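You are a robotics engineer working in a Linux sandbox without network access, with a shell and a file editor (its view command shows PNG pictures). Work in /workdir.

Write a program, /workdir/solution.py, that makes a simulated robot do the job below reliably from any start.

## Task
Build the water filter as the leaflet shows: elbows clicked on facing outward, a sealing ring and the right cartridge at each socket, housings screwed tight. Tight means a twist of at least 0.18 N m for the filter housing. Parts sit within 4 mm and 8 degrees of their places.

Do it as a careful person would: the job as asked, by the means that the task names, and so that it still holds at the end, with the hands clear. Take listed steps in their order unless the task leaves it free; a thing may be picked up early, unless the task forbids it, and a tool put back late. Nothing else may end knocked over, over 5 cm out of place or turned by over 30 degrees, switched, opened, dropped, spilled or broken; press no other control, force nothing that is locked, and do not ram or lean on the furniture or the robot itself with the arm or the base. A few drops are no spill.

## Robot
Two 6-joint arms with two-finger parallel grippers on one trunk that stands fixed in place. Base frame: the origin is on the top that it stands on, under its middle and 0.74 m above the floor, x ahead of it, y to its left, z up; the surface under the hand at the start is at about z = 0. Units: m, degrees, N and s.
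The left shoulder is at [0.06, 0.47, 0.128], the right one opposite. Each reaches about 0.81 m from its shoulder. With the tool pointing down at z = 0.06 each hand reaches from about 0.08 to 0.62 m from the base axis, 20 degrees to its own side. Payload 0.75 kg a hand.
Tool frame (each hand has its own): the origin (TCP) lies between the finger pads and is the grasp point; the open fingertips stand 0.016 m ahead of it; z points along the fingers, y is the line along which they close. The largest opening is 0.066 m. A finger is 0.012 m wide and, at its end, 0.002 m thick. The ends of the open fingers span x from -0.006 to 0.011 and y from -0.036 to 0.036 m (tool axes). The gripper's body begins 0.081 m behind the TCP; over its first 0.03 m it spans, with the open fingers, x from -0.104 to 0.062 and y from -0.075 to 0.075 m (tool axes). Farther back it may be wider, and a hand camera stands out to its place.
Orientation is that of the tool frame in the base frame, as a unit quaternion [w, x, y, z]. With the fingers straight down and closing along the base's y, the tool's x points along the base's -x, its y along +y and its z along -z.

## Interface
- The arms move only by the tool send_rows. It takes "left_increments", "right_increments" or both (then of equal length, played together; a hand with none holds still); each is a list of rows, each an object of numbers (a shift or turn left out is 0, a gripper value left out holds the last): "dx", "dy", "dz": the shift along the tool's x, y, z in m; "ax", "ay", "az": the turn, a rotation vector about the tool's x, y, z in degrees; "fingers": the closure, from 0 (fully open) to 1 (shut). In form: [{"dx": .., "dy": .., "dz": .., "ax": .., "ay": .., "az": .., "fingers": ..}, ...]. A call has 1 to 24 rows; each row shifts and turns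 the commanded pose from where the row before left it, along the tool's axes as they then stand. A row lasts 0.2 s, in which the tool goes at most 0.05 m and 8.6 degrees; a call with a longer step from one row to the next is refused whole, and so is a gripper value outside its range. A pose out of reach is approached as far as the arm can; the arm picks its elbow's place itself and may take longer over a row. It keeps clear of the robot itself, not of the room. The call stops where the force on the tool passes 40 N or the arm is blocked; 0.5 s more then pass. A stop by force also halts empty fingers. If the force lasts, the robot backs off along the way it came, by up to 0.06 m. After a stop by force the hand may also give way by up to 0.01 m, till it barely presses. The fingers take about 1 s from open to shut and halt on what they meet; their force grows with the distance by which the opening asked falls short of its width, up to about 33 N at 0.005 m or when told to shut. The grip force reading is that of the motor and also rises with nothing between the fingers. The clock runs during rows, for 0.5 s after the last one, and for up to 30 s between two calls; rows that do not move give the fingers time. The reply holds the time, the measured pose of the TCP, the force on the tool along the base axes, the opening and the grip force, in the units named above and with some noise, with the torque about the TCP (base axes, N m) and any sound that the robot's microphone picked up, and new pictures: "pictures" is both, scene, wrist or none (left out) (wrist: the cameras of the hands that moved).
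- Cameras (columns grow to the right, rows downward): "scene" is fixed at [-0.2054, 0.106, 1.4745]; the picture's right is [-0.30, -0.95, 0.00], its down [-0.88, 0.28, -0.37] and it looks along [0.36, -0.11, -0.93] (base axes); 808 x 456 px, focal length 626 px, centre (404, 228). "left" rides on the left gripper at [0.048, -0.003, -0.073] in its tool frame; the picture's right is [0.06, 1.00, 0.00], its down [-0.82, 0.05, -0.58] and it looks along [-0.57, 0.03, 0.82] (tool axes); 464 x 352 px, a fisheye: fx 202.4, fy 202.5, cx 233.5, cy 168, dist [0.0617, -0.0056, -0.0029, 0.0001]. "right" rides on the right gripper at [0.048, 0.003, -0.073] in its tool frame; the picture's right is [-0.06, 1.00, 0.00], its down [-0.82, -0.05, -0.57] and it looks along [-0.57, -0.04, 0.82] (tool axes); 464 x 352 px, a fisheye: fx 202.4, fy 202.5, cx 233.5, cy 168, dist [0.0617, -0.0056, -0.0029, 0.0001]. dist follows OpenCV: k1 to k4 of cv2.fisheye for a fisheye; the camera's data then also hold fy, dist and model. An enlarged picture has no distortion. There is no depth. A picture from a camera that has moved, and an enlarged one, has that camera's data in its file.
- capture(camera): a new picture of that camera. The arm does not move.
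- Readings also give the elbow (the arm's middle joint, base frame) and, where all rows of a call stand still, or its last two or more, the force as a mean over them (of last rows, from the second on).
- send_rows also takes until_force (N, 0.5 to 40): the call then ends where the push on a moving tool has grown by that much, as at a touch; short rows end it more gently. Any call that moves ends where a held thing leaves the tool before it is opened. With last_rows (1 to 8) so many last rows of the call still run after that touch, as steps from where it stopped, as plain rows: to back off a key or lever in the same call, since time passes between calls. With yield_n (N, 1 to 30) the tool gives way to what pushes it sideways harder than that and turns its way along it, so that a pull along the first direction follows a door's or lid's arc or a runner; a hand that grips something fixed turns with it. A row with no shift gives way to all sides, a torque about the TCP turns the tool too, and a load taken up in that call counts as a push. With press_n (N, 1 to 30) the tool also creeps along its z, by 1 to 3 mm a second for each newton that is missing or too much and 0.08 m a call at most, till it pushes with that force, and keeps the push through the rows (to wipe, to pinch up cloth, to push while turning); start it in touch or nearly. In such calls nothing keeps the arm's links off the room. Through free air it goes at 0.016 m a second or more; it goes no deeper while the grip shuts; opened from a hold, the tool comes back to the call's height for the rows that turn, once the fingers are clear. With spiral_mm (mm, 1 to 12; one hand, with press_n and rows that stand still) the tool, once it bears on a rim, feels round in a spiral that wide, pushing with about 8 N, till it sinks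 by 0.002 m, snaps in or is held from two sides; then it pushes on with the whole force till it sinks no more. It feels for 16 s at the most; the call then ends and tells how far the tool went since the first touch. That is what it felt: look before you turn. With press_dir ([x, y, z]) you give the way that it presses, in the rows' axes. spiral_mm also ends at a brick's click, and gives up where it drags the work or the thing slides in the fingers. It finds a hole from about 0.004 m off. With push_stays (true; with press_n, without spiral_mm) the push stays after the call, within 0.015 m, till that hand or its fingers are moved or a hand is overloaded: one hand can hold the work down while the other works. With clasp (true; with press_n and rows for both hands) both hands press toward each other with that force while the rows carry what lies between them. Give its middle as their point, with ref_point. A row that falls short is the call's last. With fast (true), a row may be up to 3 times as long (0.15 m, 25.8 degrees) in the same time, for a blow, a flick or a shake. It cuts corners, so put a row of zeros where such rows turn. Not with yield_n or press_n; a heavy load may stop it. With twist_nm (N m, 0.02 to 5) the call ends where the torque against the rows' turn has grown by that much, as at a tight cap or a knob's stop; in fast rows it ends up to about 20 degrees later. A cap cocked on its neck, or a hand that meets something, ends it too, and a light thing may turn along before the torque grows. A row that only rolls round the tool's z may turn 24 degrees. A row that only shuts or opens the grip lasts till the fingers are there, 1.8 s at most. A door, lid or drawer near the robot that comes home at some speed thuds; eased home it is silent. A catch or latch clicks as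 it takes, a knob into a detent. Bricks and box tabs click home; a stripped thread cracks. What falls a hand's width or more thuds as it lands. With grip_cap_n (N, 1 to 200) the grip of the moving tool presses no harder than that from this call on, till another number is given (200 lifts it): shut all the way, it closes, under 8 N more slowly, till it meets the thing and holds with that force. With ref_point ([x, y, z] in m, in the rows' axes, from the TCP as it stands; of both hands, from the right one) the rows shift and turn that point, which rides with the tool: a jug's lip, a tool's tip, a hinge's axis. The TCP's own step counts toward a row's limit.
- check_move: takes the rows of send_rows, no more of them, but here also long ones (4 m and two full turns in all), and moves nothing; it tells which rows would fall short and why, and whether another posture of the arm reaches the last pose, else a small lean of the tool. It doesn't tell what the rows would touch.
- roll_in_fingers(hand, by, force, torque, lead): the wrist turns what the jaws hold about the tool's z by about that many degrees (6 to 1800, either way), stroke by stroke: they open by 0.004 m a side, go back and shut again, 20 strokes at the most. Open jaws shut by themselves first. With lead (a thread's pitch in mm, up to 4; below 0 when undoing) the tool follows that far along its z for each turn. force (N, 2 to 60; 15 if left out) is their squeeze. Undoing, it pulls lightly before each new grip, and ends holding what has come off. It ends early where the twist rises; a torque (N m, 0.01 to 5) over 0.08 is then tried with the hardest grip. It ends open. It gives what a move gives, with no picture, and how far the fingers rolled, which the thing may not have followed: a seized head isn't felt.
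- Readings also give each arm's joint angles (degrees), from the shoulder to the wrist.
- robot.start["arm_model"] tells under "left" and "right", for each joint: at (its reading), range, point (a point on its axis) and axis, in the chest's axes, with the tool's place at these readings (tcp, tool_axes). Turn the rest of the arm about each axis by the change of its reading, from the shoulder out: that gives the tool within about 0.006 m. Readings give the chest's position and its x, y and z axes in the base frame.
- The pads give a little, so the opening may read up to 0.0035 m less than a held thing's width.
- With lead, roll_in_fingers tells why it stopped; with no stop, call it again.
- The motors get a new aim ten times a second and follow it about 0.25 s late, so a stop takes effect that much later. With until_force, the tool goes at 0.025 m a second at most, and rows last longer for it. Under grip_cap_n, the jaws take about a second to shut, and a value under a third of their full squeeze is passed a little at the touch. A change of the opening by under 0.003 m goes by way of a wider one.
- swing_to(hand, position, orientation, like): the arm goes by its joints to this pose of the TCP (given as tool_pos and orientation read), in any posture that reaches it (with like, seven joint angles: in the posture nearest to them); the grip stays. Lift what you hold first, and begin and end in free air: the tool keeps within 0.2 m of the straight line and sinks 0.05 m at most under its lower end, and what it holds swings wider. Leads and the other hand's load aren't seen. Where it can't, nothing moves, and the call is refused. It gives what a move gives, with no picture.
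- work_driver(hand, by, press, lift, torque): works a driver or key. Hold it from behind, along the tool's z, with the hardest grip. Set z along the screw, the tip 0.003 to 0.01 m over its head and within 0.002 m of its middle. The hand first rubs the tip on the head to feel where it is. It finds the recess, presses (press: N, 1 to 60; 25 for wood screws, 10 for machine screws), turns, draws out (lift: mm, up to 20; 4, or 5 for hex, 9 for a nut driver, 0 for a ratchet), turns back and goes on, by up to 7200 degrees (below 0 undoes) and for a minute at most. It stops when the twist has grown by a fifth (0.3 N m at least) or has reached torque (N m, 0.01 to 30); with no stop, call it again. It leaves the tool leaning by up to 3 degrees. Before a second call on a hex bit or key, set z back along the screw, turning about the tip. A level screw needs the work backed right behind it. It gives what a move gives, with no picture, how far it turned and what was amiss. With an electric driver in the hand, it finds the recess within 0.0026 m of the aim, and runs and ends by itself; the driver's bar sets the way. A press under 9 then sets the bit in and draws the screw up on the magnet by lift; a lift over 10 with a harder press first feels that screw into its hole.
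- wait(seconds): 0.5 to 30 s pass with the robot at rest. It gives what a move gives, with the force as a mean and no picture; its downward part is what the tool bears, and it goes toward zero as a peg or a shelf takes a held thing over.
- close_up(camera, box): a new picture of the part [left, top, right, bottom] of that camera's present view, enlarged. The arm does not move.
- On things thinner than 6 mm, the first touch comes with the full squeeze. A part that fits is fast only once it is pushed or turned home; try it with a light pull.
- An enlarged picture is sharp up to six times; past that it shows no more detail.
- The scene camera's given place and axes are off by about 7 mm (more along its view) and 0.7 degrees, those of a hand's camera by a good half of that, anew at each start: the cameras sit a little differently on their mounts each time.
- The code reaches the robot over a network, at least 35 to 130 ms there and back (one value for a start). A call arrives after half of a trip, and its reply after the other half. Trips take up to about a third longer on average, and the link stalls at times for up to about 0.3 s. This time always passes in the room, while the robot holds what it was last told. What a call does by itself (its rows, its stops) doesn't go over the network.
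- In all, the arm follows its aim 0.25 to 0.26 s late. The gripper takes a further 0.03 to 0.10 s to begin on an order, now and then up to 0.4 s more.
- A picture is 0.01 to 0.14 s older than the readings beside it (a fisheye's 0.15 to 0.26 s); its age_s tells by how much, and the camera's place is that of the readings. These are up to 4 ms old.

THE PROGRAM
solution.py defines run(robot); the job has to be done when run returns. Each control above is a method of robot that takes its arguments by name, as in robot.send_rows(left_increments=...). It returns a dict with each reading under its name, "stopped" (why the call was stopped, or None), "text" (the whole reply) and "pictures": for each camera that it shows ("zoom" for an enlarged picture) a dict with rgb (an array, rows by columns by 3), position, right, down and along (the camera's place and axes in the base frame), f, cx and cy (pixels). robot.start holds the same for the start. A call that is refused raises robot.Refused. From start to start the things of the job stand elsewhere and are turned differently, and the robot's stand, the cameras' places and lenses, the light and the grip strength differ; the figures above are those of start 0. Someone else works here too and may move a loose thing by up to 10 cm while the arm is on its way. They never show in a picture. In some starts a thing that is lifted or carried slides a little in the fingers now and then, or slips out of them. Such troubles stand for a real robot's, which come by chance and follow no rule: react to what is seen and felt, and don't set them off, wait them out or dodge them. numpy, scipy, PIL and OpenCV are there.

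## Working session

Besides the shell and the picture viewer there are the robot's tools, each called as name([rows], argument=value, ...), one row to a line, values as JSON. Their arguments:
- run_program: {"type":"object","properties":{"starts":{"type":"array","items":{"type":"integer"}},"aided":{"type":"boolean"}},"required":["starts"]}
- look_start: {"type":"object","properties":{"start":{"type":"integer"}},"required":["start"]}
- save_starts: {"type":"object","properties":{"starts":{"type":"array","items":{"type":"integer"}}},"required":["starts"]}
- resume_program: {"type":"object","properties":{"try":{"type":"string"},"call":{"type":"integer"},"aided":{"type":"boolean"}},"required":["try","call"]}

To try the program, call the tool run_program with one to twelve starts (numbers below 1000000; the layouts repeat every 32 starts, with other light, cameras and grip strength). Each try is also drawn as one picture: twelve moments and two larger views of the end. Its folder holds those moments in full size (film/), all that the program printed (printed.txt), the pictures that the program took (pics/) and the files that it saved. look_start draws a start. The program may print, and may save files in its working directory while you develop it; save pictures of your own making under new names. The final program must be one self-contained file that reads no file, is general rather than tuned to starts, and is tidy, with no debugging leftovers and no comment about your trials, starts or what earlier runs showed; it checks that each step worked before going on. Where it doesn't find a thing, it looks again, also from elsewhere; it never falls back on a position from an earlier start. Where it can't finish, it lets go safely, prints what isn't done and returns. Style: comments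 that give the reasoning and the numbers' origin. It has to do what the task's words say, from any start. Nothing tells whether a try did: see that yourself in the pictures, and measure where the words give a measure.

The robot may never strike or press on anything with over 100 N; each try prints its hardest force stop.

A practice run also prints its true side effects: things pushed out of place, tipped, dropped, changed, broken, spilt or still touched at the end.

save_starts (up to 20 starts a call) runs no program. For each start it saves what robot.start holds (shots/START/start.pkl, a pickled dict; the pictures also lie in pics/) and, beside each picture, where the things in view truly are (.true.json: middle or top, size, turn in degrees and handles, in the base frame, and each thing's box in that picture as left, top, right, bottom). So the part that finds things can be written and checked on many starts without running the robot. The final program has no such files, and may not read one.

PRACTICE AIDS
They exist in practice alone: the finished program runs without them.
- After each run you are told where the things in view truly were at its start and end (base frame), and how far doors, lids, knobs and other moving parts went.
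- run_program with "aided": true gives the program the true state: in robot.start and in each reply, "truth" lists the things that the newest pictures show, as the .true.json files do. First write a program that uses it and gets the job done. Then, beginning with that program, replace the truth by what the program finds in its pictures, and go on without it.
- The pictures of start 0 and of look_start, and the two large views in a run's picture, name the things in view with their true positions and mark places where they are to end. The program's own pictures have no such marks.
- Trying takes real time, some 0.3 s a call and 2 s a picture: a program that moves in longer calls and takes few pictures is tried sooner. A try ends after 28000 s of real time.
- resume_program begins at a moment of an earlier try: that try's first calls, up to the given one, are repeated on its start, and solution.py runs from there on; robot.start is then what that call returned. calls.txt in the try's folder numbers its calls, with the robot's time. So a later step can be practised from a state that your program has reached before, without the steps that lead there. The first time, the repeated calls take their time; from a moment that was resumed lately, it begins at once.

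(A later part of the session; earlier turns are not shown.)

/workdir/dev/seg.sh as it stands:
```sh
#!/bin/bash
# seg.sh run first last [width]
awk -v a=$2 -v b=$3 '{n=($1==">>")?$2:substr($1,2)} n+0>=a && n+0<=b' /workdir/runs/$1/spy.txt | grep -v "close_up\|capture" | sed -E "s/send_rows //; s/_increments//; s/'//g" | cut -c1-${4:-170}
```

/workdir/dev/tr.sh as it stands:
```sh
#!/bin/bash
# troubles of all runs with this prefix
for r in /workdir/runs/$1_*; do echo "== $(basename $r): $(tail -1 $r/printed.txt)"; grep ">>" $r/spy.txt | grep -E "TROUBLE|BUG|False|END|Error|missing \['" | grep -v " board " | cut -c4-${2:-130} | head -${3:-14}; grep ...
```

run_program(starts=[40,49,107,69,70,74,77,78,80,83,84,90])

```text
start 40: the program ran to its end; ended at 1741 s after 1072 calls; force stops 0; side effects: none; picture: runs/044_start40/film.png
truly, at the start (base frame, m): filter base middle [0.32, -0.009, 0.027], turned -19.0 degrees; sealing ring middle [0.262, 0.334, 0.023], turned 93.0 degrees; sediment cartridge middle [0.342, 0.241, 0.065], turned 144.0 degrees; sealing ring middle [0.267, 0.252, 0.023], turned 93.0 degrees; carbon cartridge middle [0.386, 0.148, 0.065], turned 93.0 degrees; sealing ring middle [0.271, 0.17, 0.023], turned 93.0 degrees; membrane cartridge middle [0.419, 0.338, 0.065], turned 176.0 degrees; filter housing middle [0.406, -0.223, 0.075], turned 120.0 degrees; filter housing middle [0.473, -0.332, 0.075], turned 8.0 degrees; filter housing middle [0.513, -0.481, 0.027], turned -146.0 degrees; blue elbow middle [0.243, -0.266, 0.028], turned 126.0 degrees; green elbow middle [0.275, -0.315, 0.028], turned 104.0 degrees; ribbed board middle [0.337, 0.256, 0.014], turned -87.0 degrees; peg board middle [0.349,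 -0.312, 0.012], turned -84.0 degrees; leaflet middle [0.616, 0.0, 0.133], turned -93.0 degrees
truly, at the end (base frame, m): filter base middle [0.317, -0.004, 0.027], turned -18.0 degrees; sealing ring middle [0.405, -0.013, 0.033], turned -1.0 degrees; sediment cartridge middle [0.242, 0.042, 0.083], turned 157.0 degrees; sealing ring middle [0.243, 0.042, 0.033], turned -15.0 degrees; carbon cartridge middle [0.323, 0.014, 0.083], turned 16.0 degrees; sealing ring middle [0.324, 0.015, 0.033], turned -115.0 degrees; membrane cartridge middle [0.405, -0.012, 0.083], turned -172.0 degrees; filter housing middle [0.324, 0.015, 0.097], turned 96.0 degrees; filter housing middle [0.405, -0.012, 0.097], turned 42.0 degrees; filter housing middle [0.242, 0.042, 0.097], turned 20.0 degrees; blue elbow middle [0.193, -0.012, 0.046], turned -17.0 degrees; green elbow middle [0.412, -0.084, 0.046], turned -18.0 degrees; peg board middle [0.349, -0.312, 0.012], turned -84.0 degrees; ribbed board middle [0.337, 0.256, 0.014], turned -87.0 degrees; folded t-shirt middle [0.326, 0.7, 0.03], turned -89.0 degrees; folded t-shirt middle [0.334, 0.703, 0.01], turned -91.0 degrees
Setback: sabotage.
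Setback: sabotage.
Setback: sabotage.
Setback: the filter housing is fast on the base.
The filter is built.

start 49: the program ran to its end; ended at 1693 s after 1034 calls; force stops 0; side effects: none; picture: runs/044_start49/film.png
truly, at the start (base frame, m): filter base middle [0.276, -0.077, 0.027], turned -179.0 degrees; sealing ring middle [0.245, 0.312, 0.023], turned 91.0 degrees; sediment cartridge middle [0.307, 0.252, 0.065], turned -99.0 degrees; sealing ring middle [0.246, 0.23, 0.023], turned 91.0 degrees; carbon cartridge middle [0.425, 0.117, 0.065], turned 4.0 degrees; sealing ring middle [0.248, 0.148, 0.023], turned 91.0 degrees; membrane cartridge middle [0.425, 0.316, 0.065], turned -100.0 degrees; filter housing middle [0.451, -0.263, 0.075], turned -74.0 degrees; filter housing middle [0.53, -0.416, 0.028], turned -102.0 degrees; filter housing middle [0.366, -0.504, 0.063], turned 107.0 degrees; blue elbow middle [0.329, -0.24, 0.028], turned 69.0 degrees; green elbow middle [0.33, -0.326, 0.028], turned -19.0 degrees; ribbed board middle [0.316, 0.231, 0.014], turned -89.0 degrees; peg board middle [0.349, -0.34, 0.012], turned -99.0 degrees; leaflet middle [0.627, -0.018, 0.133], turned -91.0 degrees
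truly, at the end (base frame, m): filter base middle [0.272, -0.093, 0.027], turned -180.0 degrees; sealing ring middle [0.358, -0.113, 0.033], turned 136.0 degrees; sediment cartridge middle [0.358, -0.113, 0.083], turned -145.0 degrees; sealing ring middle [0.186, -0.114, 0.033], turned -104.0 degrees; carbon cartridge middle [0.272, -0.114, 0.083], turned 51.0 degrees; sealing ring middle [0.273, -0.114, 0.033], turned 90.0 degrees; membrane cartridge middle [0.187, -0.114, 0.083], turned -94.0 degrees; filter housing middle [0.358, -0.113, 0.097], turned -154.0 degrees; filter housing middle [0.186, -0.114, 0.097], turned -127.0 degrees; filter housing middle [0.272, -0.113, 0.097], turned 70.0 degrees; blue elbow middle [0.387, -0.046, 0.046], turned -178.0 degrees; green elbow middle [0.156, -0.048, 0.046], turned 180.0 degrees; peg board middle [0.349, -0.34, 0.012], turned -99.0 degrees; ribbed board middle [0.316, 0.231, 0.014], turned -89.0 degrees; folded t-shirt middle [0.326, 0.7, 0.03], turned -89.0 degrees; folded t-shirt middle [0.334, 0.703, 0.01], turned -91.0 degrees
Setback: sabotage.
Setback: sabotage.
Setback: sabotage.
Setback: the filter housing is fast on the base.
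The filter is built.

start 107: the program ran to its end; ended at 1858 s after 1124 calls; force stops 0; side effects: none; picture: runs/044_start107/film.png
truly, at the start (base frame, m): filter base middle [0.32, -0.042, 0.027], turned 29.0 degrees; sealing ring middle [0.285, 0.319, 0.023], turned 91.0 degrees; sediment cartridge middle [0.548, 0.245, 0.015], turned 94.0 degrees; sealing ring middle [0.286, 0.237, 0.023], turned 91.0 degrees; carbon cartridge middle [0.389, 0.125, 0.065], turned -86.0 degrees; sealing ring middle [0.287, 0.155, 0.023], turned 91.0 degrees; membrane cartridge middle [0.359, 0.382, 0.053], turned -127.0 degrees; filter housing middle [0.378, -0.27, 0.075], turned -103.0 degrees; filter housing middle [0.531, -0.369, 0.028], turned -92.0 degrees; filter housing middle [0.371, -0.545, 0.027], turned -1.0 degrees; blue elbow middle [0.309, -0.205, 0.016], turned 103.0 degrees; green elbow middle [0.286, -0.4, 0.028], turned 0.0 degrees; ribbed board middle [0.356, 0.237, 0.014], turned -89.0 degrees; leaflet middle [0.606, -0.07, 0.133], turned -93.0 degrees; peg board middle [0.343, -0.337, 0.012], turned -92.0 degrees
truly, at the end (base frame, m): filter base middle [0.312, -0.047, 0.027], turned 31.0 degrees; sealing ring middle [0.303, -0.028, 0.033], turned -149.0 degrees; sediment cartridge middle [0.229, -0.073, 0.083], turned -53.0 degrees; sealing ring middle [0.227, -0.073, 0.033], turned -179.0 degrees; carbon cartridge middle [0.303, -0.03, 0.083], turned -11.0 degrees; sealing ring middle [0.376, 0.015, 0.033], turned 16.0 degrees; membrane cartridge middle [0.376, 0.015, 0.083], turned 6.0 degrees; filter housing middle [0.376, 0.015, 0.097], turned -168.0 degrees; filter housing middle [0.302, -0.029, 0.097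], turned -33.0 degrees; filter housing middle [0.228, -0.073, 0.097], turned 70.0 degrees; blue elbow middle [0.237, -0.145, 0.046], turned 31.0 degrees; green elbow middle [0.435, -0.027, 0.046], turned 31.0 degrees; peg board middle [0.343, -0.337, 0.012], turned -92.0 degrees; ribbed board middle [0.356, 0.237, 0.014], turned -89.0 degrees; folded t-shirt middle [0.326, 0.7, 0.03], turned -89.0 degrees; folded t-shirt middle [0.334, 0.703, 0.01], turned -91.0 degrees
Setback: the blue elbow is not where it was.
Setback: sabotage.
Setback: sabotage.
Setback: sabotage.
Setback: the filter housing is fast on the base.
The filter is built.

start 69: the program ran to its end; ended at 1483 s after 936 calls; force stops 0; side effects: none; picture: runs/044_start69/film.png
truly, at the start (base frame, m): filter base middle [0.348, -0.031, 0.027], turned 43.0 degrees; sealing ring middle [0.266, 0.367, 0.023], turned 80.0 degrees; sediment cartridge middle [0.39, 0.248, 0.065], turned -82.0 degrees; sealing ring middle [0.251, 0.286, 0.023], turned 80.0 degrees; carbon cartridge middle [0.414, 0.16, 0.065], turned -155.0 degrees; sealing ring middle [0.236, 0.206, 0.023], turned 80.0 degrees; membrane cartridge middle [0.423, 0.347, 0.065], turned -140.0 degrees; filter housing middle [0.412, -0.256, 0.075], turned -150.0 degrees; filter housing middle [0.315, -0.379, 0.075], turned -162.0 degrees; filter housing middle [0.313, -0.492, 0.063], turned -149.0 degrees; blue elbow middle [0.295, -0.208, 0.028], turned 133.0 degrees; green elbow middle [0.18, -0.273, 0.009], turned 108.0 degrees; ribbed board middle [0.32, 0.274, 0.014], turned -100.0 degrees; peg board middle [0.335, -0.333, 0.012], turned -98.0 degrees; leaflet middle [0.634, 0.035, 0.133], turned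 -90.0 degrees
truly, at the end (base frame, m): filter base middle [0.344, -0.032, 0.027], turned 45.0 degrees; sealing ring middle [0.391, 0.043, 0.033], turned -30.0 degrees; sediment cartridge middle [0.27, -0.079, 0.083], turned -171.0 degrees; sealing ring middle [0.27, -0.078, 0.033], turned 94.0 degrees; carbon cartridge middle [0.33, -0.018, 0.083], turned 26.0 degrees; sealing ring middle [0.33, -0.018, 0.033], turned 95.0 degrees; membrane cartridge middle [0.392, 0.044, 0.083], turned -18.0 degrees; filter housing middle [0.33, -0.018, 0.097], turned -141.0 degrees; filter housing middle [0.391, 0.043, 0.097], turned 163.0 degrees; filter housing middle [0.27, -0.079, 0.097], turned 25.0 degrees; blue elbow middle [0.296, -0.146, 0.046], turned 45.0 degrees; green elbow middle [0.458, 0.018, 0.046], turned 45.0 degrees; peg board middle [0.335, -0.333, 0.012], turned -98.0 degrees; ribbed board middle [0.32, 0.274, 0.014], turned -100.0 degrees; folded t-shirt middle [0.326, 0.7, 0.03], turned -89.0 degrees; folded t-shirt middle [0.334, 0.703, 0.01], turned -91.0 degrees
The filter is built.

start 70: the program ran to its end; ended at 1367 s after 879 calls; force stops 0; side effects: none; picture: runs/044_start70/film.png
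truly, at the start (base frame, m): filter base middle [0.297, -0.041, 0.027], turned -9.0 degrees; sealing ring middle [0.248, 0.356, 0.023], turned 83.0 degrees; sediment cartridge middle [0.42, 0.252, 0.065], turned 137.0 degrees; sealing ring middle [0.239, 0.275, 0.023], turned 83.0 degrees; carbon cartridge middle [0.418, 0.081, 0.053], turned -20.0 degrees; sealing ring middle [0.229, 0.193, 0.023], turned 83.0 degrees; membrane cartridge middle [0.408, 0.339, 0.065], turned -107.0 degrees; filter housing middle [0.411, -0.214, 0.075], turned 86.0 degrees; filter housing middle [0.428, -0.301, 0.075], turned -162.0 degrees; filter housing middle [0.339, -0.397, 0.075], turned -97.0 degrees; blue elbow middle [0.302, -0.262, 0.028], turned 147.0 degrees; green elbow middle [0.201, -0.386, 0.016], turned -129.0 degrees; ribbed board middle [0.308, 0.267, 0.014], turned -97.0 degrees; peg board middle [0.365, -0.298, 0.012], turned -94.0 degrees; leaflet middle [0.615, -0.054, 0.133], turned -91.0 degrees
truly, at the end (base frame, m): filter base middle [0.297, -0.048, 0.027], turned -11.0 degrees; sealing ring middle [0.301, -0.027, 0.033], turned 72.0 degrees; sediment cartridge middle [0.216, -0.012, 0.083], turned 129.0 degrees; sealing ring middle [0.216, -0.011, 0.033], turned 45.0 degrees; carbon cartridge middle [0.3, -0.028, 0.083], turned 134.0 degrees; sealing ring middle [0.385, -0.044, 0.033], turned 148.0 degrees; membrane cartridge middle [0.385, -0.045, 0.083], turned 61.0 degrees; filter housing middle [0.3, -0.028, 0.097], turned 11.0 degrees; filter housing middle [0.385, -0.044, 0.097], turned 62.0 degrees; filter housing middle [0.216, -0.012, 0.097], turned -173.0 degrees; blue elbow middle [0.175, -0.071, 0.046], turned -11.0 degrees; green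 elbow middle [0.401, -0.115, 0.046], turned -12.0 degrees; ribbed board middle [0.308, 0.267, 0.014], turned -97.0 degrees; peg board middle [0.365, -0.298, 0.012], turned -94.0 degrees; folded t-shirt middle [0.325, 0.7, 0.03], turned -89.0 degrees; folded t-shirt middle [0.333, 0.703, 0.01], turned -91.0 degrees
The filter is built.

start 74: the program ran to its end; ended at 1546 s after 931 calls; force stops 0; side effects: none; picture: runs/044_start74/film.png
truly, at the start (base frame, m): filter base middle [0.248, -0.072, 0.027], turned 3.0 degrees; sealing ring middle [0.28, 0.315, 0.023], turned 85.0 degrees; sediment cartridge middle [0.426, 0.225, 0.065], turned -18.0 degrees; sealing ring middle [0.273, 0.234, 0.023], turned 85.0 degrees; carbon cartridge middle [0.456, 0.125, 0.065], turned -101.0 degrees; sealing ring middle [0.266, 0.152, 0.023], turned 85.0 degrees; membrane cartridge middle [0.431, 0.428, 0.015], turned -13.0 degrees; filter housing middle [0.408, -0.214, 0.075], turned -2.0 degrees; filter housing middle [0.383, -0.315, 0.075], turned 86.0 degrees; filter housing middle [0.418, -0.405, 0.075], turned -33.0 degrees; blue elbow middle [0.187, -0.207, 0.009], turned -77.0 degrees; green elbow middle [0.289, -0.305, 0.028], turned 141.0 degrees; ribbed board middle [0.343, 0.228, 0.014], turned -95.0 degrees; peg board middle [0.343, -0.313, 0.012], turned -94.0 degrees; leaflet middle [0.615, -0.049, 0.133], turned -93.0 degrees
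truly, at the end (base frame, m): filter base middle [0.246, -0.081, 0.027], turned 5.0 degrees; sealing ring middle [0.159, -0.068, 0.033], turned 29.0 degrees; sediment cartridge middle [0.159, -0.067, 0.083], turned -157.0 degrees; sealing ring middle [0.244, -0.062, 0.033], turned -59.0 degrees; carbon cartridge middle [0.245, -0.061, 0.083], turned -107.0 degrees; sealing ring middle [0.331, -0.055, 0.033], turned 179.0 degrees; membrane cartridge middle [0.33, -0.055, 0.083], turned -40.0 degrees; filter housing middle [0.33, -0.054, 0.097], turned -47.0 degrees; filter housing middle [0.159, -0.068, 0.097], turned -137.0 degrees; filter housing middle [0.245, -0.061, 0.097], turned 103.0 degrees; blue elbow middle [0.135, -0.136, 0.046], turned 5.0 degrees; green elbow middle [0.365, -0.118, 0.046], turned 4.0 degrees; peg board middle [0.343, -0.313, 0.012], turned -94.0 degrees; ribbed board middle [0.343, 0.228, 0.014], turned -95.0 degrees; folded t-shirt middle [0.326, 0.7, 0.03], turned -89.0 degrees; folded t-shirt middle [0.334, 0.703, 0.01], turned -91.0 degrees
Setback: something is in the way of the filter housing.
The filter is built.

start 77: the program ran to its end; ended at 1470 s after 888 calls; force stops 0; side effects: none; picture: runs/044_start77/film.png
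truly, at the start (base frame, m): filter base middle [0.239, -0.055, 0.027], turned 163.0 degrees; sealing ring middle [0.28, 0.303, 0.023], turned 79.0 degrees; sediment cartridge middle [0.428, 0.197, 0.065], turned 108.0 degrees; sealing ring middle [0.265, 0.222, 0.023], turned 79.0 degrees; carbon cartridge middle [0.396, 0.123, 0.065], turned -116.0 degrees; sealing ring middle [0.249, 0.142, 0.023], turned 79.0 degrees; membrane cartridge middle [0.388, 0.415, 0.053], turned -170.0 degrees; filter housing middle [0.443, -0.223, 0.075], turned 7.0 degrees; filter housing middle [0.361, -0.307, 0.075], turned 86.0 degrees; filter housing middle [0.369, -0.54, 0.028], turned 177.0 degrees; blue elbow middle [0.337, -0.23, 0.028], turned -74.0 degrees; green elbow middle [0.266, -0.356, 0.028], turned -172.0 degrees; ribbed board middle [0.334, 0.209, 0.014], turned -101.0 degrees; peg board middle [0.356, -0.34, 0.012], turned -88.0 degrees; leaflet middle [0.614, -0.091, 0.133], turned -86.0 degrees
truly, at the end (base frame, m): filter base middle [0.238, -0.052, 0.027], turned 161.0 degrees; sealing ring middle [0.15, -0.042, 0.033], turned 105.0 degrees; sediment cartridge middle [0.313, -0.099, 0.083], turned 83.0 degrees; sealing ring middle [0.313, -0.098, 0.033], turned -75.0 degrees; carbon cartridge middle [0.232, -0.071, 0.083], turned 136.0 degrees; sealing ring middle [0.231, -0.071, 0.033], turned 12.0 degrees; membrane cartridge middle [0.15, -0.044, 0.083], turned 155.0 degrees; filter housing middle [0.232, -0.071, 0.097], turned -117.0 degrees; filter housing middle [0.313, -0.098, 0.097], turned -38.0 degrees; filter housing middle [0.15, -0.043, 0.097], turned -15.0 degrees; blue elbow middle [0.362, -0.045, 0.046], turned 160.0 degrees; green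 elbow middle [0.144, 0.029, 0.046], turned 161.0 degrees; peg board middle [0.356, -0.339, 0.012], turned -88.0 degrees; ribbed board middle [0.334, 0.209, 0.014], turned -101.0 degrees; folded t-shirt middle [0.326, 0.7, 0.03], turned -89.0 degrees; folded t-shirt middle [0.334, 0.703, 0.01], turned -91.0 degrees
The filter is built.

start 78: the program ran to its end; ended at 1455 s after 867 calls; force stops 0; side effects: none; picture: runs/044_start78/film.png
truly, at the start (base frame, m): filter base middle [0.17, -0.04, 0.027], turned 74.0 degrees; sealing ring middle [0.266, 0.336, 0.023], turned 94.0 degrees; sediment cartridge middle [0.34, 0.261, 0.065], turned 47.0 degrees; sealing ring middle [0.271, 0.255, 0.023], turned 94.0 degrees; carbon cartridge middle [0.432, 0.066, 0.015], turned 10.0 degrees; sealing ring middle [0.277, 0.173, 0.023], turned 94.0 degrees; membrane cartridge middle [0.356, 0.371, 0.065], turned 48.0 degrees; filter housing middle [0.546, -0.338, 0.027], turned 95.0 degrees; filter housing middle [0.397, -0.37, 0.075], turned 94.0 degrees; filter housing middle [0.37, -0.458, 0.075], turned 12.0 degrees; blue elbow middle [0.315, -0.318, 0.028], turned -104.0 degrees; green elbow middle [0.256, -0.38, 0.028], turned 15.0 degrees; ribbed board middle [0.341, 0.259, 0.014], turned -86.0 degrees; peg board middle [0.357, -0.373, 0.012], turned -86.0 degrees; leaflet middle [0.605, 0.047, 0.133], turned -85.0 degrees
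truly, at the end (base frame, m): filter base middle [0.168, -0.042, 0.027], turned 75.0 degrees; sealing ring middle [0.148, -0.038, 0.033], turned -165.0 degrees; sediment cartridge middle [0.128, -0.121, 0.083], turned -86.0 degrees; sealing ring middle [0.128, -0.12, 0.033], turned -85.0 degrees; carbon cartridge middle [0.149, -0.037, 0.083], turned -129.0 degrees; sealing ring middle [0.17, 0.046, 0.033], turned 35.0 degrees; membrane cartridge middle [0.17, 0.047, 0.083], turned -103.0 degrees; filter housing middle [0.127, -0.12, 0.097], turned 173.0 degrees; filter housing middle [0.171, 0.046, 0.097], turned 120.0 degrees; filter housing middle [0.149, -0.037, 0.097], turned 67.0 degrees; blue elbow middle [0.184, -0.165, 0.046], turned 76.0 degrees; green elbow middle [0.242, 0.058, 0.046], turned 75.0 degrees; peg board middle [0.357, -0.373, 0.012], turned -86.0 degrees; ribbed board middle [0.341, 0.259, 0.014], turned -86.0 degrees; folded t-shirt middle [0.325, 0.7, 0.03], turned -89.0 degrees; red t-shirt middle [0.114, 0.692, 0.02], its own corners (two of the hem, then the upper outer ends) [[0.07, 0.713, 0.001], [0.101, 0.709, 0.002], [0.052, 0.722, 0.003], [0.144, 0.638, 0.001]], the middle of its top edge [0.121, 0.761, 0.002], 28% lying open
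The filter is built.

start 80: the program ran to its end; ended at 1475 s after 910 calls; force stops 0; side effects: none; picture: runs/044_start80/film.png
truly, at the start (base frame, m): filter base middle [0.349, -0.066, 0.027], turned -161.0 degrees; sealing ring middle [0.274, 0.357, 0.023], turned 91.0 degrees; sediment cartridge middle [0.386, 0.278, 0.065], turned 91.0 degrees; sealing ring middle [0.276, 0.275, 0.023], turned 91.0 degrees; carbon cartridge middle [0.41, 0.137, 0.053], turned -22.0 degrees; sealing ring middle [0.278, 0.193, 0.023], turned 91.0 degrees; membrane cartridge middle [0.534, 0.395, 0.015], turned -85.0 degrees; filter housing middle [0.349, -0.239, 0.075], turned -100.0 degrees; filter housing middle [0.473, -0.343, 0.075], turned 6.0 degrees; filter housing middle [0.375, -0.548, 0.028], turned 16.0 degrees; blue elbow middle [0.246, -0.302, 0.028], turned -166.0 degrees; green elbow middle [0.256, -0.431, 0.028], turned -171.0 degrees; ribbed board middle [0.346, 0.277, 0.014], turned -89.0 degrees; leaflet middle [0.629, -0.051, 0.133], turned -89.0 degrees; peg board middle [0.356, -0.337, 0.012], turned -90.0 degrees
truly, at the end (base frame, m): filter base middle [0.349, -0.074, 0.027], turned -164.0 degrees; sealing ring middle [0.354, -0.093, 0.033], turned -60.0 degrees; sediment cartridge middle [0.438, -0.071, 0.083], turned 48.0 degrees; sealing ring middle [0.272, -0.117, 0.033], turned -88.0 degrees; carbon cartridge middle [0.355, -0.094, 0.083], turned 22.0 degrees; sealing ring middle [0.438, -0.07, 0.033], turned -59.0 degrees; membrane cartridge middle [0.272, -0.117, 0.083], turned 2.0 degrees; filter housing middle [0.355, -0.094, 0.097], turned -166.0 degrees; filter housing middle [0.437, -0.071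, 0.097], turned 14.0 degrees; filter housing middle [0.272, -0.117, 0.097], turned 157.0 degrees; blue elbow middle [0.448, 0.001, 0.046], turned -164.0 degrees; green elbow middle [0.226, -0.061, 0.046], turned -165.0 degrees; peg board middle [0.356, -0.337, 0.012], turned -90.0 degrees; ribbed board middle [0.345, 0.277, 0.014], turned -88.0 degrees; folded t-shirt middle [0.326, 0.7, 0.03], turned -89.0 degrees; red t-shirt middle [0.114, 0.692, 0.02], its own corners (two of the hem, then the upper outer ends) [[0.07, 0.713, 0.001], [0.102, 0.709, 0.002], [0.052, 0.722, 0.003], [0.145, 0.638, 0.001]], the middle of its top edge [0.122, 0.761, 0.002], 28% lying open
The filter is built.

start 83: the program ran to its end; ended at 1330 s after 830 calls; force stops 0; side effects: none; picture: runs/044_start83/film.png
truly, at the start (base frame, m): filter base middle [0.244, -0.057, 0.027], turned 169.0 degrees; sealing ring middle [0.286, 0.402, 0.023], turned 63.0 degrees; sediment cartridge middle [0.382, 0.266, 0.065], turned -179.0 degrees; sealing ring middle [0.248, 0.329, 0.023], turned 63.0 degrees; carbon cartridge middle [0.432, 0.107, 0.015], turned -117.0 degrees; sealing ring middle [0.211, 0.256, 0.023], turned 63.0 degrees; membrane cartridge middle [0.463, 0.342, 0.065], turned 107.0 degrees; filter housing middle [0.529, -0.32, 0.028], turned -95.0 degrees; filter housing middle [0.404, -0.391, 0.075], turned 65.0 degrees; filter housing middle [0.386, -0.508, 0.063], turned -137.0 degrees; blue elbow middle [0.293, -0.217, 0.028], turned 97.0 degrees; green elbow middle [0.227, -0.372, 0.028], turned 24.0 degrees; ribbed board middle [0.311, 0.297, 0.014], turned -117.0 degrees; leaflet middle [0.61, 0.057, 0.133], turned -89.0 degrees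; peg board middle [0.336, -0.318, 0.012], turned -93.0 degrees
truly, at the end (base frame, m): filter base middle [0.243, -0.058, 0.027], turned 169.0 degrees; sealing ring middle [0.323, -0.094, 0.033], turned -38.0 degrees; sediment cartridge middle [0.325, -0.095, 0.083], turned -100.0 degrees; sealing ring middle [0.155, -0.061, 0.033], turned -115.0 degrees; carbon cartridge middle [0.239, -0.078, 0.083], turned -26.0 degrees; sealing ring middle [0.239, -0.077, 0.033], turned 96.0 degrees; membrane cartridge middle [0.156, -0.062, 0.083], turned 52.0 degrees; filter housing middle [0.155, -0.061, 0.097], turned -114.0 degrees; filter housing middle [0.24, -0.078, 0.097], turned -162.0 degrees; filter housing middle [0.324, -0.094, 0.097], turned 26.0 degrees; blue elbow middle [0.365, -0.035, 0.046], turned 168.0 degrees; green elbow middle [0.139, 0.009, 0.046], turned 168.0 degrees; peg board middle [0.336, -0.318, 0.012], turned -93.0 degrees; ribbed board middle [0.311, 0.297, 0.014], turned -117.0 degrees; folded t-shirt middle [0.325, 0.7, 0.03], turned -89.0 degrees; folded t-shirt middle [0.333, 0.703, 0.01], turned -91.0 degrees
The filter is built.

start 84: the program ran to its end; ended at 1533 s after 981 calls; force stops 0; side effects: none; picture: runs/044_start84/film.png
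truly, at the start (base frame, m): filter base middle [0.304, -0.005, 0.027], turned -25.0 degrees; sealing ring middle [0.286, 0.335, 0.023], turned 90.0 degrees; sediment cartridge middle [0.428, 0.25, 0.065], turned 109.0 degrees; sealing ring middle [0.286, 0.253, 0.023], turned 90.0 degrees; carbon cartridge middle [0.459, 0.164, 0.065], turned 162.0 degrees; sealing ring middle [0.286, 0.171, 0.023], turned 90.0 degrees; membrane cartridge middle [0.362, 0.412, 0.053], turned -113.0 degrees; filter housing middle [0.401, -0.242, 0.075], turned 24.0 degrees; filter housing middle [0.527, -0.301, 0.027], turned -88.0 degrees; filter housing middle [0.374, -0.54, 0.028], turned -3.0 degrees; blue elbow middle [0.255, -0.189, 0.009], turned -125.0 degrees; green elbow middle [0.241, -0.333, 0.028], turned 109.0 degrees; ribbed board middle [0.356, 0.253, 0.014], turned -90.0 degrees; peg board middle [0.337, -0.341, 0.012], turned -90.0 degrees; leaflet middle [0.611, -0.01, 0.133], turned -91.0 degrees
truly, at the end (base frame, m): filter base middle [0.303, -0.005, 0.027], turned -28.0 degrees; sealing ring middle [0.389, -0.027, 0.033], turned 77.0 degrees; sediment cartridge middle [0.236, 0.053, 0.083], turned 67.0 degrees; sealing ring middle [0.312, 0.014, 0.033], turned 107.0 degrees; carbon cartridge middle [0.313, 0.013, 0.083], turned 119.0 degrees; sealing ring middle [0.236, 0.053, 0.033], turned -103.0 degrees; membrane cartridge middle [0.389, -0.028, 0.083], turned 9.0 degrees; filter housing middle [0.389, -0.027, 0.097], turned 4.0 degrees; filter housing middle [0.312, 0.013, 0.097], turned 26.0 degrees; filter housing middle [0.236, 0.053, 0.097], turned -175.0 degrees; blue elbow middle [0.18, 0.008, 0.046], turned -27.0 degrees; green elbow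 middle [0.384, -0.099, 0.046], turned -28.0 degrees; peg board middle [0.337, -0.341, 0.012], turned -90.0 degrees; ribbed board middle [0.356, 0.253, 0.014], turned -90.0 degrees; folded t-shirt middle [0.325, 0.7, 0.03], turned -89.0 degrees; folded t-shirt middle [0.333, 0.703, 0.01], turned -91.0 degrees
The filter is built.

start 90: the program ran to its end; ended at 1588 s after 1005 calls; force stops 0; side effects: none; picture: runs/044_start90/film.png
truly, at the start (base frame, m): filter base middle [0.275, -0.04, 0.027], turned 17.0 degrees; sealing ring middle [0.294, 0.369, 0.023], turned 66.0 degrees; sediment cartridge middle [0.395, 0.238, 0.065], turned -104.0 degrees; sealing ring middle [0.261, 0.295, 0.023], turned 66.0 degrees; carbon cartridge middle [0.468, 0.12, 0.015], turned 65.0 degrees; sealing ring middle [0.228, 0.22, 0.023], turned 66.0 degrees; membrane cartridge middle [0.404, 0.352, 0.065], turned -138.0 degrees; filter housing middle [0.392, -0.242, 0.075], turned 90.0 degrees; filter housing middle [0.405, -0.408, 0.075], turned 148.0 degrees; filter housing middle [0.418, -0.502, 0.063], turned -95.0 degrees; blue elbow middle [0.319, -0.23, 0.028], turned 36.0 degrees; green elbow middle [0.242, -0.345, 0.028], turned 94.0 degrees; ribbed board middle [0.325, 0.266, 0.014], turned -114.0 degrees; peg board middle [0.352, -0.329, 0.012], turned -90.0 degrees; leaflet middle [0.616, -0.063, 0.133], turned -94.0 degrees
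truly, at the end (base frame, m): filter base middle [0.274, -0.039, 0.027], turned 19.0 degrees; sealing ring middle [0.186, -0.048, 0.033], turned -53.0 degrees; sediment cartridge middle [0.186, -0.047, 0.083], turned 92.0 degrees; sealing ring middle [0.349, 0.008, 0.033], turned -38.0 degrees; carbon cartridge middle [0.268, -0.02, 0.083], turned 148.0 degrees; sealing ring middle [0.268, -0.02, 0.033], turned -65.0 degrees; membrane cartridge middle [0.35, 0.007, 0.083], turned 78.0 degrees; filter housing middle [0.349, 0.008, 0.097], turned 73.0 degrees; filter housing middle [0.268, -0.02, 0.097], turned 132.0 degrees; filter housing middle [0.186, -0.047, 0.097], turned 65.0 degrees; blue elbow middle [0.18, -0.119, 0.046], turned 19.0 degrees; green elbow middle [0.398, -0.045, 0.046], turned 18.0 degrees; peg board middle [0.352, -0.329, 0.012], turned -90.0 degrees; ribbed board middle [0.325, 0.269, 0.014], turned -115.0 degrees; folded t-shirt middle [0.325, 0.7, 0.03], turned -89.0 degrees; folded t-shirt middle [0.333, 0.703, 0.01], turned -91.0 degrees
Setback: the sealing ring has slipped out of the fingers.
Setback: the sealing ring was not seen in the hand.
The filter is built.
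```

```bash
cd /workdir/dev; ./tr.sh 044 130 24; echo; grep -h "eased" ../runs/04[34]_*/spy.txt | awk '{print $4, $5}' | sort -n | awk 'NR<=12' | tr '\n' ';'; echo; grep -h "eased" ../runs/04[34]_*/spy.txt | awk '{print $5, $4}' | sort -n | awk 'NR<=14' | tr '\n' ';'; ls ../runs/044_start74 | grep -v "^o0\|^k0\|^ck"
```

```text
== 044_start107: The filter is built.
82 TROUBLE the blue elbow is not where it was
445 TROUBLE sabotage
453 see False sup 0.35 n61 [0. 0. 0.]mm [0. 0. 0.]deg
456 see False sup 0.41 n71 [0. 0. 0.]mm [0. 0. 0.]deg
459 see False sup 0.39 n69 [0. 0. 0.]mm [0. 0. 0.]deg
539 TROUBLE sabotage
754 TROUBLE sabotage
822 TROUBLE the filter housing is fast on the base
1124 END t=1857.9 real=2198 cpu=211
0
#160 snap #201 snap 
== 044_start40: The filter is built.
403 TROUBLE sabotage
411 see False sup 0.37 n40 [0. 0. 0.]mm [0. 0. 0.]deg
415 see False sup 0.41 n72 [0. 0. 0.]mm [0. 0. 0.]deg
418 see False sup 0.40 n71 [0. 0. 0.]mm [0. 0. 0.]deg
496 TROUBLE sabotage
736 TROUBLE sabotage
800 TROUBLE the filter housing is fast on the base
1072 END t=1741.3 real=2091 cpu=168
0
#110 snap #160 snap 
== 044_start49: The filter is built.
417 TROUBLE sabotage
425 see False sup 0.38 n48 [0. 0. 0.]mm [0. 0. 0.]deg
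429 see False sup 0.45 n80 [0. 0. 0.]mm [0. 0. 0.]deg
433 see False sup 0.29 n51 [0. 0. 0.]mm [0. 0. 0.]deg
514 TROUBLE sabotage
707 TROUBLE sabotage
772 TROUBLE the filter housing is fast on the base
1034 END t=1693.0 real=2071 cpu=175
0
#118 snap #160 snap 
== 044_start69: The filter is built.
936 END t=1483.4 real=1883 cpu=134
0
#116 snap #188 snap 
== 044_start70: The filter is built.
879 END t=1366.8 real=1739 cpu=139
0
#113 snap  #159 snap  
== 044_start74: The filter is built.
728 TROUBLE something is in the way of the filter housing
749 see False sup 0.36 n63 [0. 0. 0.]mm [0. 0. 0.]deg
752 see False sup 0.44 n77 [0. 0. 0.]mm [0. 0. 0.]deg
755 see False sup 0.45 n79 [0. 0. 0.]mm [0. 0. 0.]deg
931 END t=1546.2 real=1991 cpu=144
0
#139 snap #185 snap 
== 044_start77: The filter is built.
576 TROUBLE (soft) put back
888 END t=1469.9 real=1862 cpu=141
0
#122 snap #164 snap 
== 044_start78: The filter is built.
867 END t=1454.5 real=1874 cpu=134
0
#116 snap #163 snap 
== 044_start80: The filter is built.
910 END t=1475.2 real=1920 cpu=144
0
#117 snap #162 snap 
== 044_start83: The filter is built.
728 see False sup 0.57 n39 [0. 0. 0.]mm [0. 0. 0.]deg
830 END t=1330.4 real=1755 cpu=124
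0
#113 snap #156 snap 
== 044_start84: The filter is built.
981 END t=1532.6 real=1933 cpu=152
0
#144 snap #194 snap 
== 044_start90: The filter is built.
181 TROUBLE the sealing ring has slipped out of the fingers
243 held False sup 0.53 n70 x10 tool-in-part [0. 0. 0.] [0. 0. 0.] w 0.0516 foot [-41.   57.3  83.8]mm [1.3 0.3 0.1]deg
243 TROUBLE the sealing ring was not seen in the hand
246 held False sup 0.51 n72 x10 tool-in-part [0. 0. 0.] [0. 0. 0.] w 0.0514 foot [131.5 496.    6.1]mm [  -1.5   -1.6 -107.5]de
249 held False sup 0.52 n73 x10 tool-in-part [0. 0. 0.] [0. 0. 0.] w 0.0514 foot [132.6 495.1 -14.3]mm [   0.4    0.3 -108.1]de
1005 END t=1587.7 real=2042 cpu=175
0
#115 snap #159 snap #181 thud  

-15.7 -3.4;-0.1 17.3;-0.1 22.5;0.1 -0.9;0.3 10.3;0.3 11.5;0.4 10.4;0.7 12.2;0.8 15.1;0.9 4.6;0.9 6.2;1.4 4.6;
-4.4 10.8;-4.3 11.6;-4.3 11.6;-4.2 9.4;-4.1 10.6;-4.1 11.6;-4.1 12.2;-4.0 10.4;-4.0 11.7;-4.0 13.5;-4.0 9.7;-3.9 10.4;-3.9 10.7;-3.8 10.8;calls.txt
film
film.png
pics
printed.txt
solution.py
spy.txt
```

```bash
cd /workdir/dev; ./seg.sh 044_start74 700 745 190; echo; ./seg.sh 044_start40 792 802 190;  ./seg.sh 044_start49 765 774 190; grep ">>" ../runs/044_start{40,49,107}/spy.txt | grep -A8 "SABOTAGE slip\|SABOTAGE caught" | grep "see\|SURVEY" | cut -c9-150
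```

```text
#700 t=1142.5 {right: 3} [0.2494, -0.0614, 0.1515] F[0.3, -2.1, -1.3] M[0.15, 0.09, 0.31] w=0.0534 
>> 700 twist 0.31 z 149.5 F [ 0.3 -2.1 -1.3]
#701 t=1143.8 {right: 3} [0.2494, -0.0614, 0.1515] F[-1.5, -3.1, -2.1] M[0.5, -0.3, 0.35] w=0.0534 
>> 701 twist 0.35 z 149.5 F [-1.5 -3.1 -2.1]
#702 t=1145.0 {right: 3} [0.2494, -0.0614, 0.1514] F[0.0, -1.0, -0.6] M[0.36, -0.26, 0.51] w=0.0534 
>> 702 twist 0.51 z 149.4 F [ 0.  -1.  -0.6]
#703 t=1146.2 {right: 2, grip_cap_n: 200} [0.2491, -0.0613, 0.1514] F[0.6, 0.3, -0.1] M[0.09, -0.09, 0.04] w=0.066 
#704 t=1147.8 {right: 5} [0.2493, -0.0621, 0.1684] F[-0.5, 1.3, -2.1] M[0.07, -0.04, -0.03] w=0.066 
#705 t=1149.9 {right: 7} [0.2491, -0.0617, 0.2067] F[0.0, 0.9, -2.8] M[0.05, -0.07, 0.0] w=0.066 
>> 706 base sup 0.98 n128 [-1.8 -1.7 -0. ]mm [-0.   0.   0.7]deg local [-0.1 -0.1 -0. ]mm [-0.   0.   0.1]deg
>> 707 see True sup 0.85 n117 [ 0.  -0.  -0.1]mm [-0.   0.5 -0. ]deg
>> 707 SEATED filter housing True
>> 707 STEP filter housing t=1149.9 real=1501 cpu=116
>> 707 PLAN filter housing [ 386.5 -314.9   74.6] tilt 1 cost 1.5 right lean 1 grip 0 [  3.    0.  114.5]  1s
#708 t=1157.6 {right: 11} [0.3817, -0.3163, 0.2881] F[3.4, 2.6, 1.2] M[-0.01, -0.12, -0.01] w=0.066 
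>> 709 board right [-1.  -0.2 -0.7]mm [-0.   0.   0.2]deg
>> 709 around fil 0.95/1.0 [ 0.4  0.4 -0. ]
#710 t=1158.8 {right: 2, grip_cap_n: 200} [0.3815, -0.3164, 0.2881] F[3.2, 1.8, 2.7] M[-0.02, -0.08, -0.03] w=0.066 
#711 t=1160.6 {right: 6} [0.3784, -0.3168, 0.1819] F[2.7, 2.6, 1.4] M[-0.01, 0.06, 0.0] w=0.066 
>> 712 see True sup 0.87 n111 [0.7 0.2 0.1]mm [-0.2  0.3  0. ]deg
#713 t=1162.8 {right: 6} [0.3802, -0.3169, 0.1552] F[0.5, -0.3, 0.5] M[-0.02, 0.09, -0.02] w=0.066 
#714 t=1163.8 {right: 2} [0.38, -0.316, 0.1511] F[-1.4, 0.1, -0.1] M[0.05, -0.04, -0.01] w=0.066 
>> 715 see True sup 0.86 n115 [ 0.   0.1 -0.3]mm [-0.   0.1  0. ]deg
#716 t=1166.0 {right: 6} [0.379, -0.3168, 0.1324] F[-0.2, 0.2, 1.8] M[-0.04, 0.06, 0.03] w=0.066 
#717 t=1167.3 {right: 3} [0.3793, -0.3156, 0.1261] F[0.2, 0.7, 1.5] M[-0.01, 0.05, 0.0] w=0.066 
#718 t=1168.7 {right: 2, grip_cap_n: 200} [0.3791, -0.3158, 0.1251] F[2.0, 0.5, 4.6] M[-0.16, 0.04, 0.04] w=0.0539 
#719 t=1170.3 {right: 5} [0.3793, -0.3161, 0.1365] F[0.7, 1.5, -2.5] M[0.03, -0.1, -0.01] w=0.0539 
>> 719 eased 11.4 -2.5
#720 t=1172.2 {right: 6} [0.3789, -0.3158, 0.1666] F[0.0, 0.8, -2.7] M[0.06, -0.06, 0.05] w=0.0538 
>> 721 held True sup 0.88 n106 tool-in-part [-0.4 -0.3  1. ] [-0.1 -0.2  0. ] w 0.0538 
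#722 t=1177.6 {right: 20} [0.1749, -0.1459, 0.2601] F[0.0, 1.3, -2.4] M[0.12, 0.01, 0.04] w=0.0533 
>> 723 base sup 1.00 n66 [-0.3  0.3  0.1]mm [ 0.   0.  -0.1]deg local [-0.2  0.2  0.1]mm [0. 0. 0.]deg
>> 724 held True sup 0.86 n65 tool-in-part [-1.1 -0.3 -4.3] [-1.3  8.  -0. ] w 0.0533 
#725 t=1181.1 {right: 11} [0.1693, -0.0642, 0.2666] F[-1.2, -4.3, -2.6] M[-0.13, -0.02, 0.04] w=0.0532 
>> 726 held True sup 0.88 n69 tool-in-part [-0.1 -0.2  0.1] [-1.1  0.4 -0.1] w 0.0532 
#727 t=1183.0 {right: 5} [0.1688, -0.0651, 0.2552] F[1.9, 4.9, 2.3] M[-0.08, -0.03, 0.07] w=0.0532 
#728 t=1184.7 {right: 5} [0.1675, -0.0675, 0.2552] F[1.7, 1.9, 11.3] M[-0.24, -0.03, 0.05] w=0.0533 
>> 728 lower 13 (2) [ 1.   1.8 93.8]mm [ 1.6 -0.5 -0.3]deg F [ 1.7  1.9 11.3]
>> 728 TROUBLE something is in the way of the filter housing
>> 728 RECOVER
#729 t=1185.9 {left: 2, grip_cap_n: 200} [0.2509, 0.4114, 0.2925] F[-0.6, -0.2, -0.1] M[-0.04, -0.03, 0.01] w=0.0662 
#730 t=1186.9 {left: 2, grip_cap_n: 200} [0.251, 0.4114, 0.2925] F[-0.5, 0.1, -1.2] M[-0.02, -0.01, -0.01] w=0.0662 
#731 t=1188.5 {right: 5} [0.1676, -0.0664, 0.2554] F[-1.1, -4.1, -0.9] M[0.13, -0.05, -0.02] w=0.0533 
>> 731 eased 0.1 -0.9
#732 t=1190.2 {right: 5} [0.1682, -0.0644, 0.2663] F[-0.7, -4.7, -3.7] M[0.09, 0.01, 0.0] w=0.0533 
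#733 t=1195.2 {right: 21} [0.4379, -0.5445, 0.1484] F[0.7, 0.5, 1.0] M[0.03, 0.08, -0.03] w=0.0533 
>> 734 held True sup 0.88 n66 tool-in-part [ 0.2  0.1 -0.2] [ 0. -0.  0.] w 0.0533 foot [ 274.4 -485.8  -12.9]mm [ 2.   0.3 42.4]deg
#735 t=1196.9 {right: 3} [0.4372, -0.5447, 0.132] F[1.0, -1.1, 0.3] M[0.06, 0.06, -0.02] w=0.0533 
>> 736 held True sup 0.86 n64 tool-in-part [-0.2 -0.3  0.2] [-0.1  0.1 -0. ] w 0.0533 foot [ 275.3 -489.5  -29. ]mm [-0.1  0.1 42.3]deg
#737 t=1198.6 {right: 4} [0.4375, -0.5458, 0.1289] F[-0.8, -0.4, 1.3] M[-0.01, 0.06, 0.01] w=0.0533 
#738 t=1200.1 {right: 4} [0.4379, -0.5466, 0.1244] F[-0.6, 0.0, 0.1] M[0.05, 0.03, 0.02] w=0.0533 
#739 t=1201.5 {right: 4} [0.4383, -0.5445, 0.1215] F[0.6, -0.1, 1.1] M[0.02, 0.1, -0.01] w=0.0533 
>> 739 lower 2 (3) [0.5 1.7 3.5]mm [ 0.2 -0.1  0.2]deg F [ 0.6 -0.1  1.1]
#740 t=1203.3 {right: 6, press_n: 2} [0.4382, -0.5445, 0.1183] F[0.4, -0.2, 6.8] M[0.05, 0.16, -0.01] w=0.0533 
#741 t=1205.8 {right: 2, grip_cap_n: 200} [0.4382, -0.5445, 0.1183] F[0.7, -0.4, -0.1] M[0.0, -0.01, -0.01] w=0.0661 
#742 t=1207.5 {right: 5} [0.4393, -0.543, 0.136] F[-0.3, -0.6, -2.8] M[-0.03, -0.1, -0.01] w=0.0661 
#743 t=1209.5 {right: 7} [0.4449, -0.5408, 0.1733] F[1.2, -0.3, -1.9] M[-0.04, -0.07, 0.0] w=0.0661 
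>> 744 see True sup 0.93 n53 [-10.6  -6.1  -0.9]mm [ 1.1 -1.9 -0. ]deg
#745 t=1210.8 {right: 2, grip_cap_n: 200} [0.445, -0.5408, 0.1737] F[0.6, -0.1, -2.0] M[-0.06, -0.1, 0.0] w=0.0661 

>> 792 see True sup 0.85 n146 [ 0.1 -0.3 -0.5]mm [-0.2 -0.  -0. ]deg
#793 t=1226.3 {left: 6} [0.3281, 0.008, 0.1575] F[-0.1, 0.1, 0.6] M[0.08, 0.09, 0.01] w=0.0661 
#794 t=1227.2 {left: 2} [0.3288, 0.0085, 0.1549] F[0.1, -1.3, 1.2] M[0.08, 0.08, 0.03] w=0.0661 
#795 t=1228.6 {left: 2, grip_cap_n: 200} [0.3293, 0.0088, 0.1537] F[0.2, -1.8, 6.5] M[0.4, 0.05, -0.01] w=0.0544 
#796 t=1230.2 {left: 5} [0.3271, 0.0134, 0.1545] F[-1.0, 2.2, -18.3] M[-0.21, -0.19, 0.0] w=0.0544 
#797 t=1231.8 {left: 5} [0.3277, 0.0129, 0.1541] F[-6.5, 9.4, 7.4] M[0.03, 0.27, 0.03] w=0.0544 
#798 t=1232.9 {left: 2, grip_cap_n: 200} [0.3309, 0.0098, 0.1551] F[0.7, -1.6, 1.0] M[0.08, 0.12, 0.01] w=0.0659 
#799 t=1234.5 {left: 5} [0.3224, 0.0122, 0.1756] F[-1.2, -0.4, -2.2] M[-0.09, -0.03, -0.03] w=0.0659 
#800 t=1236.3 {left: 6} [0.3139, 0.0168, 0.2049] F[-0.3, 0.2, -2.2] M[-0.07, -0.02, -0.04] w=0.0659 
>> 800 TROUBLE the filter housing is fast on the base
>> 800 eased 51.3 -2.2
>> 800 RECOVER
#801 t=1237.3 {left: 2, grip_cap_n: 200} [0.3139, 0.0168, 0.2054] F[0.0, -1.6, -1.6] M[-0.08, -0.06, 0.01] w=0.0659 
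#802 t=1238.2 {left: 2, grip_cap_n: 200} [0.3138, 0.0167, 0.2059] F[0.7, -1.7, -2.3] M[-0.09, -0.06, -0.01] w=0.0659 
#765 t=1186.7 {right: 6} [0.2753, -0.0957, 0.1578] F[0.3, 0.2, 1.5] M[-0.07, 0.03, 0.0] w=0.0661 
#766 t=1187.7 {right: 2} [0.2748, -0.0964, 0.1526] F[2.4, 4.0, 0.3] M[-0.06, 0.01, 0.0] w=0.0661 
#767 t=1189.3 {right: 2, grip_cap_n: 200} [0.275, -0.0964, 0.1528] F[3.7, 7.3, 1.1] M[-0.02, 0.09, -0.01] w=0.0546 
#768 t=1190.9 {right: 5} [0.2718, -0.1016, 0.1552] F[-0.5, -1.5, -19.5] M[-0.01, -0.15, -0.01] w=0.0546 
#769 t=1192.4 {right: 5} [0.272, -0.1016, 0.155] F[-4.0, -9.9, 10.0] M[-0.18, 0.2, -0.03] w=0.0546 
#770 t=1193.6 {right: 2, grip_cap_n: 200} [0.2723, -0.0984, 0.1527] F[-2.2, -3.3, 2.0] M[-0.09, 0.05, 0.05] w=0.066 
#771 t=1195.2 {right: 5} [0.2713, -0.0975, 0.1743] F[0.2, -0.7, -2.6] M[0.08, -0.05, -0.04] w=0.066 
#772 t=1197.0 {right: 6} [0.2754, -0.097, 0.2093] F[-2.2, -4.3, -1.6] M[0.06, 0.0, 0.01] w=0.066 
>> 772 TROUBLE the filter housing is fast on the base
>> 772 eased 56.5 -1.6
>> 772 RECOVER
#773 t=1197.9 {left: 2, grip_cap_n: 200} [0.2542, 0.4058, 0.2932] F[0.4, -0.3, 0.3] M[0.02, 0.01, 0.02] w=0.0656 
#774 t=1198.9 {left: 2, grip_cap_n: 200} [0.2542, 0.4058, 0.2932] F[1.3, -0.1, -0.1] M[0.01, 0.04, -0.03] w=0.0656 
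044_start40/spy.txt:>> 504 see True sup 0.89 n156 [ 0.7 -0.3 -1. ]mm [-0.3  0.1 -0. ]deg
044_start40/spy.txt:>> 748 see True sup 0.90 n158 [-0.5 -0.7 -0.8]mm [-0.  0. -0.]deg
044_start49/spy.txt:>> 521 see True sup 0.91 n159 [-0.5 -3.4 -0.2]mm [-0.4 -0.3 -0. ]deg
044_start49/spy.txt:>> 720 see True sup 0.88 n155 [-3.5 -0.7  0.6]mm [-0.4 -0.2 -0. ]deg
044_start107/spy.txt:>> 547 see True sup 0.87 n151 [-0.8 -1.3 -0.1]mm [-0.3  0.2  0. ]deg
044_start107/spy.txt:>> 767 see True sup 0.86 n24 [-0.9 -0.6 -0.5]mm [-0.4  0.2 -0. ]deg
```

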